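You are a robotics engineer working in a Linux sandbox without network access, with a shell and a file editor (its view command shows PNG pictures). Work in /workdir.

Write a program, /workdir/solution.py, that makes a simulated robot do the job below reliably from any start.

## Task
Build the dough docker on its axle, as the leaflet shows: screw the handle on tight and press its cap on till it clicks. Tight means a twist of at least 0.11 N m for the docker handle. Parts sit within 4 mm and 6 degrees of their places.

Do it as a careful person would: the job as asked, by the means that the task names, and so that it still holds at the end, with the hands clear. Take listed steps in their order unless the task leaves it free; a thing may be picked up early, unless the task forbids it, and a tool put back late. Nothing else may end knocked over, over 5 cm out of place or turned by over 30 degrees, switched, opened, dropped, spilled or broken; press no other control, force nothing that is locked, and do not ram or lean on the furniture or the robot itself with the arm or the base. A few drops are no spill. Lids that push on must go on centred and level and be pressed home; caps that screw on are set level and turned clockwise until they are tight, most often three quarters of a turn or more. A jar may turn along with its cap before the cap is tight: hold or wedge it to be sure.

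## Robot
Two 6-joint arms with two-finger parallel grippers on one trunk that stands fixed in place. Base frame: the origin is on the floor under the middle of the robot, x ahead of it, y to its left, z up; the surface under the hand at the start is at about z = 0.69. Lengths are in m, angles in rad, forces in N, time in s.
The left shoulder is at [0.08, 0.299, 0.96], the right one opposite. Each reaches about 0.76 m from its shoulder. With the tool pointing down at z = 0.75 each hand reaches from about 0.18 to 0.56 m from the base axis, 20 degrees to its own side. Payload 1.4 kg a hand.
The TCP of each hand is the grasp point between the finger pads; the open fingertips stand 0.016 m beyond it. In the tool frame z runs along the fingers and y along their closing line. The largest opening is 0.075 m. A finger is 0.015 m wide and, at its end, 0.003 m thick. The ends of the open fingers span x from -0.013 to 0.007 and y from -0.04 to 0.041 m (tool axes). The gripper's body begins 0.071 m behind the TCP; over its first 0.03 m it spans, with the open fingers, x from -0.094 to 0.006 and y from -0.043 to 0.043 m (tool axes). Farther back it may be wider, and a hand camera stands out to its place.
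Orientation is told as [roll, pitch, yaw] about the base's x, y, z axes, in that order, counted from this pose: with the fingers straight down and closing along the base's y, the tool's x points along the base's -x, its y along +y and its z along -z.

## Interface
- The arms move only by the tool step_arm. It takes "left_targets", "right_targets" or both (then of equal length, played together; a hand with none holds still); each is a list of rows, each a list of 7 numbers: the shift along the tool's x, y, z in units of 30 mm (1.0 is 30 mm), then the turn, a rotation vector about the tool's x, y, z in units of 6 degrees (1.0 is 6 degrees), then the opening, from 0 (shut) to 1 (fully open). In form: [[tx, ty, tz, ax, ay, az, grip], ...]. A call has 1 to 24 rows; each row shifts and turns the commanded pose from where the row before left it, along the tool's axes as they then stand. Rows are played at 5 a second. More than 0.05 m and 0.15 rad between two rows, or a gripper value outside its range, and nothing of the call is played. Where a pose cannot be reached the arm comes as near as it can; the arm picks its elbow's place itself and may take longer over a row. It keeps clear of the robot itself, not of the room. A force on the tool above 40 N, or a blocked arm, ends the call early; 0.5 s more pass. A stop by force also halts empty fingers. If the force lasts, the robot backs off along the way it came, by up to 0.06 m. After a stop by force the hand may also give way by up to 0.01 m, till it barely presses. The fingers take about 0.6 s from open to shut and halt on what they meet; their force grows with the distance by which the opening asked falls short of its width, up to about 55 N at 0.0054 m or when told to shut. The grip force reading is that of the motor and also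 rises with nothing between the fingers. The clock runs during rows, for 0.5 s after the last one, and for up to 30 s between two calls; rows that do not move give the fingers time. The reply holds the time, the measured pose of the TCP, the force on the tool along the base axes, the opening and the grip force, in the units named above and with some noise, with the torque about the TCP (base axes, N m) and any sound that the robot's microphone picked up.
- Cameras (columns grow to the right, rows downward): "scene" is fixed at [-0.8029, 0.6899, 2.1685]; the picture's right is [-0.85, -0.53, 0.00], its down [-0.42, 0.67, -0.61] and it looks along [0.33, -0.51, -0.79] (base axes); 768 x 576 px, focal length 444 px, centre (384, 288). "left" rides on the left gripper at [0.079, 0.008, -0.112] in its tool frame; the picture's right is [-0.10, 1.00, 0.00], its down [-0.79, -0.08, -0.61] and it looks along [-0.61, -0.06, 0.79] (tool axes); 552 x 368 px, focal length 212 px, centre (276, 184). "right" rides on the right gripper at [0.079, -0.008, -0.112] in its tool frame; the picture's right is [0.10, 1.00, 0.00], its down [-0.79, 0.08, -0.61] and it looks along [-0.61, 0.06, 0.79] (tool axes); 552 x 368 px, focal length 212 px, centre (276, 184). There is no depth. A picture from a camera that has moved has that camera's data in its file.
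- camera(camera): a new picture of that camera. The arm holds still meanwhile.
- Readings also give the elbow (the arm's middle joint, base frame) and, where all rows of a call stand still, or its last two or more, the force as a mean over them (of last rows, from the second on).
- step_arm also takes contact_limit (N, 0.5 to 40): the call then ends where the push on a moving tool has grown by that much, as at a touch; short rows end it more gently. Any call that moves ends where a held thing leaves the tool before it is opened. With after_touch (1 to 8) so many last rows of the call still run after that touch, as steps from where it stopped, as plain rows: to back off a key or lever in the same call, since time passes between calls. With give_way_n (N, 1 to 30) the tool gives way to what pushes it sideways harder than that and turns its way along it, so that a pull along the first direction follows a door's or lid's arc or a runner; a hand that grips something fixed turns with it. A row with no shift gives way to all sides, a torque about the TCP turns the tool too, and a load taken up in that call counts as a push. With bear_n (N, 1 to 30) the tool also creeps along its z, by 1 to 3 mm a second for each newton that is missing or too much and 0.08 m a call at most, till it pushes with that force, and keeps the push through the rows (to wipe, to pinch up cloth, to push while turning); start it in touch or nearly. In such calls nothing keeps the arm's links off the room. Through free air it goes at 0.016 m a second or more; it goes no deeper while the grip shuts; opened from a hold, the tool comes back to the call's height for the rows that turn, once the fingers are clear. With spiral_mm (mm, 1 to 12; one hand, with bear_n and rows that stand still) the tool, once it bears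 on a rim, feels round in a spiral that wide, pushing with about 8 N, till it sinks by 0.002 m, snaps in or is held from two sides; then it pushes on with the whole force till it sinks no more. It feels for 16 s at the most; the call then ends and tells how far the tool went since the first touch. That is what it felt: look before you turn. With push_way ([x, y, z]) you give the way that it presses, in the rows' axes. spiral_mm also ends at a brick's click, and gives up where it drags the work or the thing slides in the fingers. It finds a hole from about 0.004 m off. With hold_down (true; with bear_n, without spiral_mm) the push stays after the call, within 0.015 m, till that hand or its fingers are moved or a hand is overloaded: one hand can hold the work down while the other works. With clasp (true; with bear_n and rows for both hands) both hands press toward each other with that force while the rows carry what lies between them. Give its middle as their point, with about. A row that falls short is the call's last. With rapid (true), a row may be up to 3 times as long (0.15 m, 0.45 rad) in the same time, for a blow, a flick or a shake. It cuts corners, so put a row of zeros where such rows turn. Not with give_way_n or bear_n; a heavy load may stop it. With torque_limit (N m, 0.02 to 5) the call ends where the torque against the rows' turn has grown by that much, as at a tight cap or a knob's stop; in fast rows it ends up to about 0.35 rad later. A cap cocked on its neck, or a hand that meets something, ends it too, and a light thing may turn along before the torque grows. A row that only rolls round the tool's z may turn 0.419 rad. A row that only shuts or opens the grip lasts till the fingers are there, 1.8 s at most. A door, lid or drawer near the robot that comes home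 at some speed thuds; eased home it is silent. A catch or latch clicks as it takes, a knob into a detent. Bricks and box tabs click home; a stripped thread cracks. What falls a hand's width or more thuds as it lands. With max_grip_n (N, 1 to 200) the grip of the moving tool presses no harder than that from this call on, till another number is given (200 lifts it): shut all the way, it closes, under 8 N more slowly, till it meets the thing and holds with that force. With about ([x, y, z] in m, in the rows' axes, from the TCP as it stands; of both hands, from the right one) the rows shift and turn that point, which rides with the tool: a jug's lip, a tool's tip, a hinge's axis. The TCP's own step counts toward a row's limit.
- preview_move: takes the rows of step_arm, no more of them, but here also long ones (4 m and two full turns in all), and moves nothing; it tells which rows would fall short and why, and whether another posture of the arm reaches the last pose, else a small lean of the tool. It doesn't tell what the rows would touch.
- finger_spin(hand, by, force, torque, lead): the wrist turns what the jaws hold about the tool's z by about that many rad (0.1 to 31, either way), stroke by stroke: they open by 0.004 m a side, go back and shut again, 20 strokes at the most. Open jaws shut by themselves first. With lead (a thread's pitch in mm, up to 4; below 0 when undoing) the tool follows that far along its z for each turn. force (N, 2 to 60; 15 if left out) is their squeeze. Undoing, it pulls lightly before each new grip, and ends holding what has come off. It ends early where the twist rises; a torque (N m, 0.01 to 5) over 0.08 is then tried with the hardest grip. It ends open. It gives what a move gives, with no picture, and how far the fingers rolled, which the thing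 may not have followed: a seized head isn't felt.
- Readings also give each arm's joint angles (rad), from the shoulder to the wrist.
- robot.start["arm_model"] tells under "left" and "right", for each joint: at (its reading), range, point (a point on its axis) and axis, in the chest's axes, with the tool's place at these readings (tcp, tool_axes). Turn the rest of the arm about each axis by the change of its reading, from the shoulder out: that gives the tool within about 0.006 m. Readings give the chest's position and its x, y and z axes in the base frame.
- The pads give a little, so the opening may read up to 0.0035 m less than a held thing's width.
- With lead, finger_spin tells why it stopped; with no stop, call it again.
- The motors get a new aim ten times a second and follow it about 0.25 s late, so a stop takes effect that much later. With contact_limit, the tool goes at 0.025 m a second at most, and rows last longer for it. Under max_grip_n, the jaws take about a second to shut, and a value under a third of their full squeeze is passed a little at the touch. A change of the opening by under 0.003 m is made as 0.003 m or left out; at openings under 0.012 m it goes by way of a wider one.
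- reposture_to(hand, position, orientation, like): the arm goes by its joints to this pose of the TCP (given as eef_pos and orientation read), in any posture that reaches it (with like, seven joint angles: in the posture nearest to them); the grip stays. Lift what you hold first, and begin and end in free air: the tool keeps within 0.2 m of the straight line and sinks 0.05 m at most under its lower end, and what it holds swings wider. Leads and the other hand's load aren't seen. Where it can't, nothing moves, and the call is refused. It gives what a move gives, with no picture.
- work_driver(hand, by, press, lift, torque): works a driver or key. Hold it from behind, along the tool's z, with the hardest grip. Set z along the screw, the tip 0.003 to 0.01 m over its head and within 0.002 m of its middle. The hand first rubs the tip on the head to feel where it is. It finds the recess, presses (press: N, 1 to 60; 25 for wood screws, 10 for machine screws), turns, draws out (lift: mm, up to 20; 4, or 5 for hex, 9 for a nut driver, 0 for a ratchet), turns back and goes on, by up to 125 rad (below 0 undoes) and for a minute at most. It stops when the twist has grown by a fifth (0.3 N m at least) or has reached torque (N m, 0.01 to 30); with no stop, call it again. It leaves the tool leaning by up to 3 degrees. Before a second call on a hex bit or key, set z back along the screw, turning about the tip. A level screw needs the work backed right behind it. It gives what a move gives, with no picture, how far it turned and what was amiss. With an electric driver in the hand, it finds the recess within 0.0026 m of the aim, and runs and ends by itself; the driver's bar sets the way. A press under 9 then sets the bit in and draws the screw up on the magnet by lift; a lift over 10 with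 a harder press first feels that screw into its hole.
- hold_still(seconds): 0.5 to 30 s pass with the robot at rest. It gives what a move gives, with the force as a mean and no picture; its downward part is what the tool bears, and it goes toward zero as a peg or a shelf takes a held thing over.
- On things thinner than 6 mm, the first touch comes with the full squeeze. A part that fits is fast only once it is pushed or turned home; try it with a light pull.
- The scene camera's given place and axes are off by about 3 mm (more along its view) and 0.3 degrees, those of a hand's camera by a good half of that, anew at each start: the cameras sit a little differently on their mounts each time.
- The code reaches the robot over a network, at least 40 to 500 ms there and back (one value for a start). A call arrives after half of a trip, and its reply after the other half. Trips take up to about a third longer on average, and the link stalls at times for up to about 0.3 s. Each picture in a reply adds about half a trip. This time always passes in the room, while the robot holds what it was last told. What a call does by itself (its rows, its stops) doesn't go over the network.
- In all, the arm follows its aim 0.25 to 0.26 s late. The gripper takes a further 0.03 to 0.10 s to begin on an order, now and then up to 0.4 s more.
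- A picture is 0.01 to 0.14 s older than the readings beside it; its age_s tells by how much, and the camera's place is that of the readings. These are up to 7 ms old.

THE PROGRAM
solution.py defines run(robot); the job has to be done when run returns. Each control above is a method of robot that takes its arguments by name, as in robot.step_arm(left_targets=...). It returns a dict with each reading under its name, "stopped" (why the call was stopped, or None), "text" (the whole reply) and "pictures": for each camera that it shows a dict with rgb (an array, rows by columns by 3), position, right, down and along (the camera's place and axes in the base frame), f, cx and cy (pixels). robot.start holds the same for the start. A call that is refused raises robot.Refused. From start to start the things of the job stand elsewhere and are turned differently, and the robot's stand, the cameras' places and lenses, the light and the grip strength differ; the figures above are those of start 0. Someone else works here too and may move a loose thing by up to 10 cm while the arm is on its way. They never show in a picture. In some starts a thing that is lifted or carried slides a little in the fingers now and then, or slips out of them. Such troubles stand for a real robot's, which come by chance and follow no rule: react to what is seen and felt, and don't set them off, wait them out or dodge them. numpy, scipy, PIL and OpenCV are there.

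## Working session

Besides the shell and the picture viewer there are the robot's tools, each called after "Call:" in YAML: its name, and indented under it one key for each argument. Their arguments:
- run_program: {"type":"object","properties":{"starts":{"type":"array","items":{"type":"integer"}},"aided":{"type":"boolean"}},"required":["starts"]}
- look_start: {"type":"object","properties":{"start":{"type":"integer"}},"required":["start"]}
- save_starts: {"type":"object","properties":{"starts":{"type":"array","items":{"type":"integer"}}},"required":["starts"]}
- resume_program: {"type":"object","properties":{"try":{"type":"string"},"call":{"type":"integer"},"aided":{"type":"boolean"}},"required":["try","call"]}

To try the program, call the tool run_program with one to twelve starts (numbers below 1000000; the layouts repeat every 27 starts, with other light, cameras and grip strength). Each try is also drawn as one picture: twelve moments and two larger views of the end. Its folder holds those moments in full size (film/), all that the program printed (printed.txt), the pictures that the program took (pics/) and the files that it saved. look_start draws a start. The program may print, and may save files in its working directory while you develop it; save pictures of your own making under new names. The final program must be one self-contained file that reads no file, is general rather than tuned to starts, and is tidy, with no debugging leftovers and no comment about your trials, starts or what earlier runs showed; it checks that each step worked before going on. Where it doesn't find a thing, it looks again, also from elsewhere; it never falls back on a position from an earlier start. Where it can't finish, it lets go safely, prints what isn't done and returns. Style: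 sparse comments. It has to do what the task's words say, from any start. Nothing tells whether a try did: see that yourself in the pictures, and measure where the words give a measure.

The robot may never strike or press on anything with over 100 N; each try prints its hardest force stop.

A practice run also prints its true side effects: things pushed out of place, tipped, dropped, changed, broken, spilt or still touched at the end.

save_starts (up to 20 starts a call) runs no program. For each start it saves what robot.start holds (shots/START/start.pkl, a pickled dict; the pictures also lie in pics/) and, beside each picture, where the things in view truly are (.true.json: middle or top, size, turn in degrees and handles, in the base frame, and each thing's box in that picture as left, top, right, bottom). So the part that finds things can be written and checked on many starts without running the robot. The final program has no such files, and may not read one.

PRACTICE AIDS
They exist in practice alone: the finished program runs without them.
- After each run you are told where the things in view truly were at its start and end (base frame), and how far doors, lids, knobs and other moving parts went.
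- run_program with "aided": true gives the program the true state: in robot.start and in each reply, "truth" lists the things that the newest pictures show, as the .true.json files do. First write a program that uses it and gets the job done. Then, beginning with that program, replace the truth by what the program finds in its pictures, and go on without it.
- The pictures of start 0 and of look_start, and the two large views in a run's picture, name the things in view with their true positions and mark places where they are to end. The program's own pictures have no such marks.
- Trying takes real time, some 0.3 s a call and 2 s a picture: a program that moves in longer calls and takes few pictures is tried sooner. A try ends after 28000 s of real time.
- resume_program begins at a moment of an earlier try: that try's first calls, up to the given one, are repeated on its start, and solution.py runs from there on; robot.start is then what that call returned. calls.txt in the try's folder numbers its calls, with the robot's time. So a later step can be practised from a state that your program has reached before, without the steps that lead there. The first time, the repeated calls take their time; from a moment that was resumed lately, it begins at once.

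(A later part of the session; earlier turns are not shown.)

```bash
cd /workdir/dev; cat map.py vis.py
```

```text
class Picture:
    """A hand camera's picture with the pose that the arm's model gives for it."""

    FINGER = np.array([[.0045, 0, .017], [-.002, 0, .017], [.0045, .003, .017], [.005, .011, -.012], [.005, 0, -.012],
                       [-.016, 0, -.008], [-.016, .011, -.008], [.005, .028, -.034], [.005, 0, -.06],
                       [-.012, .038, -.06], [-.06, 0, -.06], [.005, .02, -.06]])

    def __init__(self, shot, arm, q):
        self.rgb = shot['rgb'].astype(np.float32)
        self.f, self.centre = shot['f'], np.array([shot['cx'], shot['cy']]) - 0.5
        self.arm, self.q, self.play = arm, q, arm.play.copy()
        self.seen, self.settled = [], False
        self.place()
        self.free = self.unmasked(arm.width)

    @cached_property
    def edges(self):
        light = np.log(self.rgb + 8)
        return np.tanh((light - smooth(light, self.free, 2.5)) / 0.15) * self.free[..., None]

    @cached_property
    def slopes(self):
        fields = np.dstack([np.log(self.rgb + 8).mean(2), 2 * warmth(self.rgb)])
        return np.dstack(np.gradient(cv2.GaussianBlur(fields, (0, 0), 0.6), axis=(1, 0)))

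    def forget(self):
        self.rgb = self.edges = self.slopes = self.free = None

    def place(self):
        self.tcp, self.tool, self.J, self.p, self.R, self.terms = self.arm.model(self.q, self.play)

    def unmasked(self, width):
        mask = np.zeros(self.rgb.shape[:2], np.uint8)
        for sign in (-1, 1):
            uv = self.pixels(self.tcp + ((self.FINGER + [0, width / 2, 0]) * [1, sign, 1]) @ self.tool.T)
            for part in (uv[:7], uv[3:]):
                cv2.fillConvexPoly(mask, cv2.convexHull(np.round(part).astype(np.int32)), 1)
        mask[255:, 105:460] = 1
        return cv2.dilate(mask, np.ones((7, 7), np.uint8)) == 0

    def hide(self, points):
        if ((points - self.p) @ self.R[:, 2]).min() > 0.01:
            hull = cv2.convexHull(np.round(np.clip(self.pixels(points), -9999, 9999)).astype(np.int32))
            self.free = cv2.fillConvexPoly(self.free.astype(np.uint8), hull, 0) > 0

    def pixels(self, points):
        X = (np.asarray(points) - self.p) @ self.R
        return self.centre + self.f * X[..., :2] / np.maximum(X[..., 2:], 1e-3)

    def rays(self, uv):
        uv = (np.asarray(uv, float) - self.centre) / self.f
        return np.concatenate([uv, np.ones_like(uv[..., :1])], -1) @ self.R.T

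    def hit(self, uv, z):
        d = self.rays(uv)
        return self.p + d * ((z - self.p[2]) / d[..., 2:])

    def shows(self, points):
        u, v = np.moveaxis(np.round(self.pixels(points)).astype(int), -1, 0)
        height, width = self.free.shape
        inside = (u >= 0) & (u < width) & (v >= 0) & (v < height)
        return inside & self.free[v % height, u % width]

    def warmth_at(self, points):
        u, v = np.moveaxis(np.round(self.pixels(points)).astype(int), -1, 0)
        height, width = self.free.shape
        return warmth(self.rgb[v % height, u % width])


class Mark:
    """A thing's place in the map."""

    def __init__(self, kind, p, spread):
        self.kind, self.p = kind, np.array(p, float)
        self.prior, self.spread = self.p.copy(), np.array(spread, float)
        self.here, self.up, self.spin, self.hits, self.failures = True, np.eye(3), 0.0, 0, 0


class Map:
    """Fits both arms' error terms and all marks to every picture taken so far."""

    JITTER = 0.0012

    def __init__(self, arms):
        self.arms, self.marks, self.pictures = arms, [], []
        self.cover = np.eye(2 * Arm.TERMS)

    def add(self, kind, p, spread=(0.05, 0.05, 2e-4)):
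        mark = Mark(kind, p, spread)
        mark.column = len(self.cover)
        self.marks.append(mark)
        self.cover = np.pad(self.cover, (0, 3))
        self.cover[-3:, -3:] = np.diag(mark.spread ** 2)
        return mark

    def of(self, kind):
        return [m for m in self.marks if m.kind == kind and m.here]

    def record(self, picture, mark, find):
        picture.seen.append((mark, find.uv, 0.6 if mark.kind in SOLIDS else 0.1 + 0.55 * find.misfit))
        mark.hits += 1
        if mark.kind in PERIODS:
            mark.spin = find.spin

    def keep(self, picture):
        self.pictures.append(picture)
        for old in self.pictures[-21:-20]:
            old.forget()
        self.adjust(3 if len(self.pictures) < 15 else 1)

    def expect(self, picture, marks):
        """Pixels of the marks, their change with all unknowns, and the scatter from the joints' jitter."""
        P = np.array([m.p for m in marks])
        X = (P - picture.p) @ picture.R
        D = picture.f / X[:, 2, None, None] * (picture.R.T[:2] - X[:, :2, None] / X[:, 2, None, None] * picture.R[:, 2])
        by_twist = np.concatenate([-D, cross(D, (P - picture.tcp)[:, None])], 2).reshape(-1, 6)
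        A = np.zeros((2 * len(marks), len(self.cover)))
        first = self.arms.index(picture.arm) * Arm.TERMS
        A[:, first:first + Arm.TERMS] = by_twist @ picture.terms
        for i, mark in enumerate(marks):
            A[2 * i:2 * i + 2, mark.column:mark.column + 3] = D[i]
        jitter = self.JITTER * by_twist @ picture.J
        return picture.pixels(P).ravel(), A, jitter @ jitter.T

    def adjust(self, rounds=1):
        for _ in range(rounds):
            spread = np.concatenate([np.ones(2 * Arm.TERMS)] + [m.spread for m in self.marks])
            H = np.diag(spread ** -2.0)
            g = -np.concatenate([a.theta for a in self.arms] + [m.p - m.prior for m in self.marks]) / spread ** 2
            for picture in self.pictures:
                if not picture.seen:
                    continue
                picture.place()
                marks, uv, sigma = zip(*picture.seen)
                expected, A, jitter = self.expect(picture, marks)
                error, noise = np.ravel(uv) - expected, np.repeat(sigma, 2) ** 2
                rest = noise * np.linalg.solve(jitter + np.diag(noise), error)
                picture.error = error
                if picture.settled:
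                    noise = noise * np.repeat(1 + (rest ** 2 / noise).reshape(-1, 2).sum(1) / 8, 2)
                picture.settled = True
                weighted = np.linalg.solve(jitter + np.diag(noise), A).T
                H += weighted @ A
                g += weighted @ error
            self.cover = np.linalg.inv(H)
            step = self.cover @ g
            for i, arm in enumerate(self.arms):
                arm.theta = arm.theta + step[i * Arm.TERMS:(i + 1) * Arm.TERMS]
            for mark in self.marks:
                mark.p += step[mark.column:mark.column + 3]
        for picture in self.pictures[-20:]:
            picture.place()

    def match(self, picture, finds):
        """Pairs of find and mark that agree with one another and with what is known."""
        marks = [m for m in self.marks if m.here and (m.p - picture.p) @ picture.R[:, 2] > 0.03]
        if not marks or not finds:
            return {}
        expected, A, jitter = self.expect(picture, marks)
        cover = A @ self.cover @ A.T + 4 * jitter + np.eye(len(A))
        uv = np.array([f.uv for f in finds])
        alike = np.array([[f.kind == m.kind for m in marks] for f in finds])
        index = np.arange(len(marks))

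        def gaps(mean, cover, allowed):
            blocks = cover.reshape(len(marks), 2, len(marks), 2)[index, :, index]
            d = uv[:, None] - mean.reshape(-1, 2)
            return np.where(allowed, np.einsum('fmi,mij,fmj->fm', d, np.linalg.inv(blocks), d), np.inf)

        def grow(i, j):
            mean, C, allowed, pairs, score = expected, cover, alike.copy(), {}, 0.0
            gap = gaps(mean, C, allowed)
            while gap[i, j] < 25:
                pairs[i], score = marks[j], score + 30 - gap[i, j]
                allowed[i], allowed[:, j] = False, False
                two = slice(2 * j, 2 * j + 2)
                gain = C[:, two] @ np.linalg.inv(C[two, two])
                mean, C = mean + gain @ (uv[i] - mean[two]), C - gain @ C[two] + 1e-6 * np.eye(len(C))
                gap = gaps(mean, C, allowed)
                i, j = np.unravel_index(gap.argmin(), gap.shape)
            return score, pairs

        first = gaps(expected, cover, alike)
        seeds = [np.unravel_index(k, first.shape) for k in np.argsort(first, axis=None)[:12]]
        return max((grow(i, j) for i, j in seeds), key=lambda result: result[0])[1]


# Outer radius, bore radius and thickness of the flat parts.
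SHAPES = {'wheel': (0.0171, 0.0054, 0.009), 'spacer': (0.0129, 0.0053, 0.008),
          'flange': (0.02, 0.0054, 0.009), 'cap': (0.0127, 0.0, 0.012)}
PIN_RADIUS, PIN_PITCH = 0.028, np.pi / 6


def reach_of(kind):
    return PIN_RADIUS if kind == 'wheel' else SHAPES[kind][0]


def warmth(rgb):
    return np.log((rgb[..., 0] + 8) / (rgb[..., 2] + 8))


def soft(inside, blur):
    """Share of each pixel that lies where the field is positive."""
    gy, gx = np.gradient(inside)
    return 0.5 + 0.5 * np.tanh(0.85 * inside / (np.hypot(gx, gy) + 1e-9) / blur)


def circle(radius, heights, count=16):
    return np.array([radius * heading(a) + z * UP for a in np.arange(count) * 2 * np.pi / count for z in heights])


def draw_part(kind, eye, rays, spin, blur):
    """Cover of a flat part's faces in a patch of pixels, seen from eye in the part's axes."""
    radius, bore, height = SHAPES[kind]
    slope = (rays[..., 0] + 1j * rays[..., 1]) / np.minimum(rays[..., 2], -0.05)
    mid = eye[0] + 1j * eye[1] - eye[2] * slope
    high, low = mid + slope * height / 2, mid - slope * height / 2
    t = np.clip((high * np.conj(high - low)).real / (np.abs(high - low) ** 2 + 1e-12), 0, 1)
    top = soft(radius - np.abs(high), blur)
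    side = np.maximum(soft(radius - np.abs(high + t * (low - high)), blur) - top, 0)
    faces = []
    if kind == 'wheel':
        back = np.exp(-1j * (np.round((np.angle(mid) - spin) / PIN_PITCH) * PIN_PITCH + spin))
        at, way = mid * back, slope * back
        off = np.abs(at.imag) / np.sqrt(1 + way.imag ** 2)
        out = PIN_RADIUS - at.real + way.real * way.imag * at.imag / (1 + way.imag ** 2)
        inside = np.minimum(0.001 + 0.12 * out - off, out) / np.abs(np.gradient(mid, axis=1))
        pins = (0.5 + 0.5 * np.tanh(0.85 * inside / blur)) * (1 - top) * (1 - side * soft(radius - np.abs(mid), blur))
        side = side * (1 - pins)
        faces.append(pins)
    if bore:
        hole = soft(bore - np.abs(high), blur)
        through = np.minimum(hole, soft(bore - np.abs(low), blur))
        top = top - hole
        faces += [through, hole - through]
    return [top, side] + faces


def smooth(image, weight, sigma):
    """Local mean of the image over the weighted pixels."""
    total = np.dstack([image * weight[..., None], weight]).astype(np.float32)
    total = cv2.GaussianBlur(total, (0, 0), sigma) + 0.003 * np.float32(cv2.mean(total)[:total.shape[2]])
    return total[..., :-1] / (total[..., -1:] + 1e-9)


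class Patch:
    """The unmasked pixels round some points, to be explained as coloured layers before a smooth background."""

    def __init__(self, picture, points):
        self.picture, size = picture, np.array(picture.free.shape[::-1])
        uv = picture.pixels(points)
        low = np.clip(np.floor(uv.min(0) - 3), 0, size - 3).astype(int)
        high = np.clip(np.ceil(uv.max(0) + 4), low + 3, size).astype(int)
        self.box = np.s_[low[1]:high[1], low[0]:high[0]]
        self.uv = np.dstack(np.mgrid[self.box][::-1])
        hull = np.zeros(self.uv.shape[:2], np.uint8)
        cv2.fillConvexPoly(hull, cv2.convexHull(np.round(np.clip(uv - low, -999, 999)).astype(np.int32)), 1)
        self.use = (cv2.dilate(hull, np.ones((5, 5), np.uint8)) > 0) & picture.free[self.box]
        self.size, self.image, self.rays = self.use.sum(), picture.rgb[self.box], picture.rays(self.uv)
        self.sigma = 1.5 + 0.015 * np.sqrt(self.size)

    def draw(self, kind, p, up, spin, blur):
        return draw_part(kind, (self.picture.p - p) @ up, self.rays @ up, spin, blur)

    def explain(self, layers):
        self.ground = np.maximum(1 - sum(layers), 0)
        rest = self.image.copy()
        for cover in (layers[0], self.ground):
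            rest -= cover[..., None] * smooth(self.image, np.square(cover * cover) * self.use, self.sigma)
        A, rest = np.stack([cover[self.use] for cover in layers], 1), rest[self.use]
        self.rest = rest - A @ np.linalg.solve(A.T @ A + 1e-2 * np.eye(A.shape[1]), A.T @ rest)
        return self.rest.ravel()

    def misfit(self):
        """The share of the patch's detail that the layers leave unexplained."""
        rest = np.zeros_like(self.image)
        rest[self.use] = self.rest
        left, detail = [(image - smooth(image, self.use, self.sigma))[self.use].std() for image in (rest, self.image)]
        return left / (detail + 1e-6)

    def colours(self, cover):
        return self.image[self.use & (cover >= 0.8 * cover[self.use].max())]

    def seek(self, layers, reach):
        """How well, and at which shift in pixels, the layers' edges agree best with the picture's."""
        rows, columns = self.box
        edges = np.pad(self.picture.edges, ((reach, reach), (reach, reach), (0, 0)))
        window = edges[rows.start:rows.stop + 2 * reach, columns.start:columns.stop + 2 * reach]
        score = 0.0
        for cover in (sum(layers), layers[0]):
            cover = cover.astype(np.float32)
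            pattern = cover - cv2.GaussianBlur(cover, (0, 0), 2.5)
            for channel in cv2.split(window):
                score = score + cv2.matchTemplate(channel, pattern, cv2.TM_CCORR) ** 2 / (np.square(pattern).sum() + 1)
        _, best, _, place = cv2.minMaxLoc(score)
        return best, np.array(place) - reach


def descend(residual, v, rounds=10):
    """Robust Gauss-Newton on parameters that are scaled to about a pixel each."""
    def cost(r):
        return np.sqrt(1 + (r / 10) ** 2).sum()

    v = np.array(v, float)
    r = residual(v)
    for _ in range(rounds):
        J = np.stack([(residual(v + 0.02 * e) - r) / 0.02 for e in np.eye(len(v))], 1)
        weighted = J.T / np.sqrt(1 + (r / 10) ** 2)
        step = -np.linalg.solve(weighted @ J + 1e-3 * np.eye(len(v)), weighted @ r)
        step *= min(1, 2 / (np.abs(step).max() + 1e-9))
        for stride in (2.0, 0.9, 0.3):
            tried = residual(v + stride * step)
            if cost(tried) < cost(r):
                v, r = v + stride * step, tried
                break
        else:
            break
        if np.abs(step).max() < 0.03:
            break
    residual(v)
    return v


class Find:
    """A thing fitted to a picture near p: in its own plane, or also in distance and in tilt about a given axis."""

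    def __init__(self, picture, kind, p, up=np.eye(3), reach=0.004, spin=None, depth=False, hinge=None):
        self.kind, self.p, self.up, self.spin, self.misfit = kind, p, up, spin or 0.0, 9.0
        bounds = circle(reach_of(kind) + 0.005, (-0.007, 0.007)) @ up.T
        patch = Patch(picture, p + bounds)
        if patch.size < 50:
            return
        distance = norm(p - picture.p)
        pixel = max(distance / picture.f, 0.0007)
        spins = [self.spin] if spin is not None or kind != 'wheel' else np.arange(6) * PIN_PITCH / 6
        tries = [(*patch.seek(patch.draw(kind, p, up, s, 0.9), int(reach / pixel) + 2), s) for s in spins]
        _, shift, spin = max(tries, key=lambda result: result[0])
        ray = picture.rays(picture.pixels(p) + shift)
        p = picture.p + ray * (distance / norm(ray) if depth else (p - picture.p) @ up[:, 2] / (ray @ up[:, 2]))
        patch = self.patch = Patch(picture, p + bounds)
        if patch.size < 50:
            return
        ways = np.array([up[:, 0], up[:, 1], 3 * (p - picture.p) / distance]) * pixel

        def residual(v):
            shape = np.r_[v[2:], 0, 0]
            self.p, self.spin = p + shape[:3] @ ways, spin + 0.05 * v[1]
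            self.up = up if hinge is None else rot(0.04 * shape[3] * hinge) @ up
            self.layers = patch.draw(kind, self.p, self.up, self.spin, 0.9 * np.exp(0.3 * v[0]))
            return np.r_[patch.explain(self.layers), 10 * v[0], 3 * shape[3]]

        descend(residual, np.zeros(4 + depth + (hinge is not None)))
        self.misfit, self.uv = patch.misfit(), picture.pixels(self.p)
        self.colour = np.median(patch.colours(self.layers[0]), 0)
        ground = patch.colours(patch.ground)
        self.ground = np.median(ground[warmth(ground) >= np.median(warmth(ground))], 0)

    def plausible(self, limit=0.78):
        if self.misfit > limit or warmth(self.ground) - warmth(self.colour) < 0.12:
            return False
        if self.kind == 'spacer':
            return warmth(self.colour) < -0.24
        return -0.3 < warmth(self.colour) < 0.4 and (self.colour.sum() < 0.6 * self.ground.sum()) == (self.kind == 'cap')


def from_above(picture, z, cell=0.002):
    """The picture redrawn on a level plane: colours, validity and the place of each cell."""
    steps = np.arange(-0.48, 0.48, cell, dtype=np.float32)
    places = np.stack(np.meshgrid(picture.p[0] + steps, picture.p[1] + steps, [z]), -1)[:, :, 0]
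    uv = picture.pixels(places).astype(np.float32)
    valid = cv2.remap(picture.free.astype(np.float32), uv, None, cv2.INTER_NEAREST) > 0
    valid &= norm(places - picture.p) < min(0.55, 3.2 * (picture.p[2] - z))
    x, y, width, height = cv2.boundingRect(valid.astype(np.uint8))
    box = np.s_[y:y + max(height, 2), x:x + max(width, 2)]
    return cv2.remap(picture.rgb, uv[box], None, cv2.INTER_LINEAR), valid[box], places[box]


def candidates(picture):
    """Places on the board where a ring of one colour stands out from the wood round it."""
    cell = 0.002
    rgb, valid, places = from_above(picture, BOARD + 0.008, cell)
    fields = (np.dstack([warmth(rgb), np.log(rgb.mean(2) + 8), np.ones(valid.shape)]) * valid[..., None]).astype(np.float32)
    distance = np.hypot(*np.mgrid[-18:19, -18:19]) * cell

    def mean(inner, outer):
        kernel = ((distance >= inner) & (distance <= outer)).astype(np.float32)
        total = cv2.filter2D(fields, -1, kernel / kernel.sum(), borderType=cv2.BORDER_CONSTANT)
        return total[..., 0] / (total[..., 2] + 1e-3), total[..., 1] / (total[..., 2] + 1e-3), total[..., 2]

    found = []
    for kinds, ring, beyond in ((['spacer'], (0.005, 0.012), (0.016, 0.022)), (['cap'], (0, 0.012), (0.016, 0.022)),
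                                (['wheel', 'flange'], (0.007, 0.018), (0.028, 0.036))):
        warm, light, share = mean(*ring)
        around, lit, shown = mean(*beyond)
        if kinds == ['spacer']:
            score = (around - warm - 0.4) * (warm < -0.15)
        elif kinds == ['cap']:
            score = (lit - light - 0.3) * (warm > -0.3) * (around - warm > 0.1)
        else:
            score = (around - warm + 0.5 * (light - lit) - 0.12) * (np.abs(warm) < 0.45) * (lit - light < 0.4)
        score = (score * (share > 0.8) * (shown > 0.55) * (around > 0.12)).astype(np.float32)
        for v, u in np.argwhere((score > 0.05) & (score == cv2.dilate(score, np.ones((19, 19), np.uint8)))):
            if all(norm(places[v, u] - other) > 0.02 for _, other in found):
                found.append((kinds, places[v, u]))
    return found


def pierced(picture, top):
    """Whether a bore shows at this place, which tells a part from the rim of the board."""
    near = top + np.array([[x, y, 0] for x in np.arange(-3, 4) for y in np.arange(-3, 4)]) * 0.002
    uv = picture.pixels(near[:, None] + np.vstack([np.zeros(3), circle(0.011, [0], 8)])).astype(np.float32)
    light = np.log(cv2.remap(picture.rgb[..., 2], uv, None, cv2.INTER_LINEAR, borderMode=cv2.BORDER_REPLICATE) + 8)
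    return (np.sort(light[:, 1:], 1)[:, 1] - light[:, 0]).max() > 0.12


def find_parts(picture, most=40, near=None):
    near = picture.p if near is None else near
    finds = []
    likely = [(kinds, top) for kinds, top in candidates(picture) if len(kinds) == 1 or pierced(picture, top)]
    for kinds, top in sorted(likely, key=lambda c: norm(c[1] - near))[:most]:
        tries = [Find(picture, k, np.r_[top[:2], BOARD + SHAPES[k][2] / 2]) for k in kinds]
        best = min(tries, key=lambda f: f.misfit)
        if best.plausible() and all(norm(best.p - f.p) > 0.015 for f in finds):
            finds.append(best)
    return finds
```

```bash
cd /workdir/dev; cat solid.py room.py rec.py mk.sh
```

```text
def square(half, corner, heights):
    return np.array([np.sqrt(2) * (half - corner) * heading(a) + corner * heading(a + b) + z * UP
                     for a in np.pi / 4 + np.arange(4) * np.pi / 2 for b in np.linspace(-1, 1, 4) * np.pi / 4 for z in heights])


# Convex pieces from the top down, each with the weight of its outline.
SOLIDS = {
    'handle': [(circle(0.0076, [0.035]), 1), (circle(0.0076, [0.035, 0.027]), 1), (square(0.0126, 0.0062, [0.027]), 1),
               (square(0.0126, 0.0062, [0.027, -0.029]), 1), (circle(0.012, [-0.029, -0.035]), 0.7)],
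    'tip': [(np.vstack([circle(0.003, [0]), circle(0.004, [-0.002, -0.012])]), 3), (circle(0.0048, [-0.012, -0.04]), 1)],
    'block': [(circle(0.0048, [0.16, 0.0275]), 1), (circle(0.0125, [0.0275]), 1), (square(0.038, 0.0005, [0]), 0.5),
              (square(0.038, 0.0005, [0, -0.045]), 1)]}
SOLIDS['rod'], SOLIDS['mounted'] = SOLIDS['block'][:2], SOLIDS['handle']


def contour(picture, kind, p, axes):
    """Pixels, normals and weights along the visible outlines of a solid's pieces."""
    samples, fronts = [], []
    for points, weight in SOLIDS[kind][::1 if (picture.p - p) @ axes[:, 2] > 0 else -1]:
        uv = picture.pixels(p + points @ axes.T)
        hull = uv[cv2.convexHull(uv.astype(np.float32), returnPoints=False)[:, 0]]
        edges = np.vstack([hull[1:], hull[:1]]) - hull
        lengths = norm(edges) + 1e-9
        inward, ends = edges[:, ::-1] * [-1, 1] / lengths[:, None], np.cumsum(lengths)
        along = (np.arange(60) + 0.5) / 60 * ends[-1]
        k = np.searchsorted(ends, along)
        at = hull[k] + edges[k] * (1 - (ends[k] - along) / lengths[k])[:, None]
        shown = np.full(60, weight * ends[-1])
        for normals, offsets in fronts:
            shown *= np.clip(-(at @ normals.T - offsets).min(1) - 0.2, 0, 1)
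        fronts.append((inward, (inward * hull).sum(1)))
        samples.append(np.column_stack([at, inward[k], shown]))
    samples = np.vstack(samples).astype(np.float32)
    return samples[samples[:, 4] > 0]


def edginess(picture, samples, shifts, faint=0.04):
    """For each shift, how well the picture's edges run along the contour: 0 to 1."""
    uv = (samples[:, :2] + shifts[:, None]).astype(np.float32)
    slopes = cv2.remap(picture.slopes, uv, None, cv2.INTER_CUBIC if len(shifts) == 1 else cv2.INTER_LINEAR)
    normal, other = samples[:, 2], samples[:, 3]
    a, b, c, d = np.moveaxis(slopes, -1, 0)
    across = np.square(a * normal + c * other) + np.square(b * normal + d * other)
    sharp = np.sqrt(across) / (np.sqrt(3 * (a * a + b * b + c * c + d * d) - 2 * across) + faint)
    free = cv2.remap(picture.free.view(np.uint8), uv, None, cv2.INTER_NEAREST)
    return np.where(free, sharp, 0.02 / (0.02 + faint)) @ samples[:, 4] / samples[:, 4].sum()


class Outline:
    """A solid fitted to a picture's edges near p: level, or with a hinge sliding along its axis and tipping about p."""

    def __init__(self, picture, kind, p, up=np.eye(3), reach=0.004, spin=None, hinge=None):
        self.kind, still = kind, np.zeros((1, 2))
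        span = int(reach * picture.f / norm(p - picture.p)) + 1
        shifts = np.mgrid[-span:span + 1, -span:span + 1].reshape(2, -1).T
        shifts = shifts[norm(shifts) <= span]

        def pose(v):
            axes = up if hinge is None else rot(0.04 * v[3] * hinge) @ up
            normal = axes[:, 2] if hinge is None else cross(axes[:, 2], hinge)
            ray = picture.rays(picture.pixels(p) + v[:2])
            return picture.p + ray * ((p - picture.p) @ normal) / (ray @ normal), axes, 0.1 * v[2]

        def score(v, shifts=still, faint=0.15):
            at, axes, turn = pose(v)
            self.samples = contour(picture, kind, at, axes @ rot([0, 0, turn]))
            return edginess(picture, self.samples, shifts, faint)

        tries = []
        for turn, tip in itertools.product(np.arange(8) * np.pi / 16 if spin is None else [spin], [0] if hinge is None else range(-8, 9)):
            scores = score(np.r_[0, 0, turn / 0.1, tip], shifts, 0.04)
            tries.append((scores.max(), np.r_[shifts[scores.argmax()], turn / 0.1, tip]))
        free = np.eye(4)[[True, True, spin is None, hinge is not None]]
        ways = [a + b for a, b in itertools.combinations([0 * free[0], *free, *-free], 2) if (a + b).any()]
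        results = []
        for _, v in sorted(tries, key=lambda t: -t[0])[:2]:
            best = score(v)[0]
            for step in (0.8, 0.3, 0.1):
                for _ in range(8):
                    better, moved = max(((score(v + step * way)[0], v + step * way) for way in ways), key=lambda t: t[0])
                    if better <= best:
                        break
                    best, v = better, moved
            results.append((best, v))
        v = max(results, key=lambda t: t[0])[1]
        self.p, self.up, self.spin = pose(v)
        self.misfit, self.uv = 1 - score(v, faint=0.04)[0], picture.pixels(self.p)


def scan(pictures, kind, z, wood, taken=(), up=np.eye(3)):
    """Where a solid, wooden at these points, stands out best in all the pictures together, and by how much."""
    cell, tile = 0.003, 20
    places = np.stack(np.meshgrid(0.12 + cell * np.arange(200), -0.6 + cell * np.arange(440), [z]), -1)[:, :, 0]
    total, count, strange = np.zeros((3, *places.shape[:2]), np.float32)
    for picture in pictures:
        shown = picture.shows(places) & (norm(places - picture.p) < 0.6)
        scores = np.zeros_like(total)
        for row, column in itertools.product(range(0, 440, tile), range(0, 200, tile)):
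            box = np.s_[row:row + tile, column:column + tile]
            if shown[box].any():
                here = places[box][shown[box]]
                samples = contour(picture, kind, here.mean(0), up)[::3]
                scores[box][shown[box]] = edginess(picture, samples, picture.pixels(here) - picture.pixels(here.mean(0)))
        scores = cv2.dilate(scores, np.ones((3, 3), np.uint8))[..., None]
        total += shown * (scores - smooth(scores, shown, 6))[..., 0]
        count += shown
        strange += shown * (picture.shows(places[:, :, None] + wood) & (picture.warmth_at(places[:, :, None] + wood) < 0.3)).mean(2)
    total = cv2.GaussianBlur(total / (count + 2), (0, 0), 0.8)
    total[strange > 0.2 * count] = 0
    for p, radius in taken:
        total[norm(places[..., :2] - p[:2]) < radius] = 0
    return places.reshape(-1, 3)[total.argmax()], total.max()


def hand_balls(width):
    """Centres (tool axes) and radii of balls that cover the hand, fingertips first."""
    finger = np.array([[0.001, 0.002, 0.012, 0.005], [-0.005, 0.006, -0.008, 0.011], [-0.012, 0.014, -0.032, 0.02],
                       [-0.018, 0.02, -0.058, 0.022], [-0.045, 0.01, -0.06, 0.018]]) + [0, width / 2, 0, 0]
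    half = np.vstack([finger, [[x, 0.028, -0.086, 0.018] for x in (-0.08, -0.045, -0.01)]])
    body = [[-0.044, 0, -0.12, 0.045], [-0.044, 0, -0.17, 0.045], [0.03, 0, -0.12, 0.03], [0.088, 0, -0.125, 0.032]]
    return np.vstack([np.stack([half, half * [1, -1, 1, 1]], 1).reshape(-1, 4), body])


def arm_balls(arm, q, width):
    """Balls over the hand, its load and the forearm: true centres, centres as read, and radii."""
    hand = np.vstack([hand_balls(width)] + ([arm.held.balls()] if arm.held else []))
    read, read_axes, _, P = arm.chain(q)
    p, R = arm.model(q)[:2]
    forearm = [P[4], P[3], 0.7 * P[3] + 0.3 * P[2], 0.4 * P[3] + 0.6 * P[2]]
    return (np.vstack([p + hand[:, :3] @ R.T, forearm]), np.vstack([read + hand[:, :3] @ read_axes.T, forearm]),
            np.r_[hand[:, 3], [0.05] * 4])


def outside(*sides):
    """Distance from a box or post, given the distances beyond each pair of its sides."""
    sides = np.stack(np.broadcast_arrays(*sides), -1)
    return norm(np.maximum(sides, 0)) + np.minimum(sides.max(-1), 0)


class Room:
    """What the arms must keep clear of, and routes round it."""

    TUCKED = np.array([-0.15, 1.7, 1.2])

    def __init__(self, arms):
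        self.arms, self.posts, self.block = arms, {}, None

    def fixed(self, points, but=()):
        """Distance of each point from the posts, the block, the leaflet and the wall."""
        x, y, z = points.T
        gaps = [outside(np.hypot(x - p[0], y - p[1]) - radius, z - top)
                for name, (p, radius, top) in self.posts.items() if name not in but]
        if self.block:
            x, y, z = ((points - self.block.p) @ rot([0, 0, self.block.spin])).T
            gaps += [outside(np.abs(x) - 0.038, np.abs(y) - 0.038, z), 0.425 - x,
                     np.max([0.45 * (z + 0.045) - 0.89 * (x - 0.225), np.abs(y) - 0.21, z - 0.215], 0)]
        else:
            gaps.append(z - TIP)
        return np.min(gaps, 0)

    def gaps(self, arm, q, width=None, but=()):
        """Each ball's distance from the things round it and the robot itself; then its height over the board."""
        centres, read, radii = arm_balls(arm, q, width or (arm.width if arm.held else arm.grip * OPENING))
        x, y, z = read.T
        gaps = [outside(x - 0.145, np.abs(y) - 0.47, np.abs(z - 0.845) - 0.045), np.hypot(x + 0.08, y) - 0.05,
                outside(np.hypot(x - 0.06, np.abs(y) - 0.3) - 0.055, np.abs(z - 0.95) - 0.06)]
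        gaps.append(self.fixed(centres, but))
        other = self.arms[arm is self.arms[0]]
        if not np.array_equal(other.covered[0], other.q):
            other.covered = (other.q, *arm_balls(other, other.q, other.width))
        gaps.append((norm(centres[:, None] - other.covered[1]) - other.covered[3]).min(1) - 0.015)
        return np.min(gaps, 0) - radii, centres[:, 2] - radii - BOARD

    def clearance(self, arm, q, **how):
        return min(g.min() for g in self.gaps(arm, q, **how))

    def vias(self, arm, start, goal):
        """Postures to go round by: over the straight way, and for an empty hand also drawn in toward the shoulder."""
        dice = np.random.default_rng(0)
        (p, R), (to, axes) = arm.model(start)[:2], arm.model(goal)[:2]
        vias = []
        for t in np.clip(dice.uniform(-0.3, 1.3, 90), 0, 1):
            at = p + t * (to - p) + dice.normal(size=3) * dice.uniform(0, 0.07)
            at[2] += dice.uniform() * (max(p[2], to[2], TIP) + 0.07 - at[2])
            vias.append(arm.solve(at, rot(t * turn_of(axes @ R.T)) @ R, start + t * (goal - start)))
        drawn = start + (goal - start) * np.clip(dice.uniform(-0.3, 1.3, (20 if arm.held else 120, 1)), 0, 1)
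        drawn[:, 1:4] += dice.uniform(0, 1, (len(drawn), 1)) * (self.TUCKED - drawn[:, 1:4])
        drawn += dice.normal(size=drawn.shape) * [0.2, 0.15, 0.25, 0.2, 0.1, 0.1]
        vias += list(np.clip(drawn, arm.limits[:, 0] + 0.1, arm.limits[:, 1] - 0.1))
        return [q for q in vias if q is not None and q[2] > 0.5]

    def route(self, arm, start, goal, margin):
        """Corners of a short clear way in joint space, or None."""
        ends = [(q, self.clearance(arm, q) - 0.003) for q in (start, goal)]

        def clear(q):
            return self.clearance(arm, q) > min([margin] + [gap + 2 * margin * norm(q - end) for end, gap in ends])

        def passable(a, b):
            return all(clear(q) for q in np.linspace(a, b, int(np.abs(b - a).max() / 0.04) + 2))

        def length(*corners):
            return norm(np.diff(corners, axis=0) * [1, 1, 1, 0.3, 0.3, 0.3]).sum()

        if passable(start, goal):
            return [start, goal]
        outs, backs = [], []
        for via in sorted(filter(clear, self.vias(arm, start, goal)), key=lambda q: length(start, q, goal)):
            out, back = passable(start, via), passable(goal, via)
            if out and back:
                return [start, via, goal]
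            outs += [via] * out
            backs += [via] * back
        pairs = sorted(itertools.product(outs, backs), key=lambda pair: length(start, *pair, goal))
        return next(([start, a, b, goal] for a, b in pairs[:150] if passable(a, b)), None)

    def travel(self, arm, goal):
        corners = self.route(arm, arm.q, goal, 0.025) or self.route(arm, arm.q, goal, 0.012)
        if corners is None:
            raise Trouble('no clear way')
        path = []
        for a, b in zip(corners, corners[1:]):
            count = int(np.abs(b - a).max() / 0.055) + 2
            path += [a + (b - a) * (0.6 * t + 0.4 * t * t * (3 - 2 * t)) for t in np.arange(1, count + 1) / count] + [b]
        if not arm.follow(path):
            raise Trouble('the arm was stopped')
        if np.abs(arm.q - goal).max() > 0.03:
            arm.follow(np.linspace(arm.q, goal, 5)[1:])

    def park(self, arm):
        goal = np.r_[-0.5, self.TUCKED, 1.57, 0]
        if np.abs(arm.q - goal).max() > 0.1:
            self.travel(arm, goal)


import pickle, time
class Rec:
    def __init__(s, robot):
        s._r=robot; s.start=robot.start; s.Refused=robot.Refused; s.log=[('start',{},robot.start)]; s.n=0; s.out=open('notes.txt','w')
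    def __getattr__(s,n):
        f=getattr(s._r,n)
        def g(**kw):
            r=f(**kw); s.n+=1; k=dict(r)
            if r.get('pictures'):
                k['pictures']={a:dict(c,rgb=cv2.imencode('.png',c['rgb'])[1]) for a,c in r['pictures'].items()}
            if 'truth' in r and r['truth']: s.truth=r['truth']
            s.log.append((n,kw,k))
            if r.get('stopped'): s.note('STOP',n,r['stopped'])
            extra=[l for l in r.get('text','').split('\n') if l and not l.startswith(('clock','left_','right_','chest','left joints','right joints'))]
            extra=[l for l in extra if any(w in l for w in ('heard','short','stop','left the','meet'))]
            if extra and n!='camera': s.note('TEXT',n,' | '.join(extra))
            return r
        return g
    def note(s,*a):
        with np.printoptions(precision=4,suppress=True,linewidth=200):
            print('[%d]'%s.n,*[round(float(x),4) if isinstance(x,(float,np.floating)) else x for x in a],file=s.out,flush=True)
    def truth_near(s,p):
        T=s.__dict__.get('truth') or s.start.get('truth')
        if not T: return ''
        t=min(T,key=lambda t:norm(p-t['centre']))
        return 'TRUE %s d=%s yaw %s tilt %s'%(t['name'].split()[-1],((p-t['centre'])*1e3).round(1),t['yaw'],t['tilt'])
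    def save(s):
        pickle.dump(s.log,open('log.pkl','wb'))
#!/bin/bash
cd /workdir/dev; cat core.py map.py vis.py solid.py room.py rec.py "$@" > ../solution.py; python3 -m py_compile ../solution.py
```

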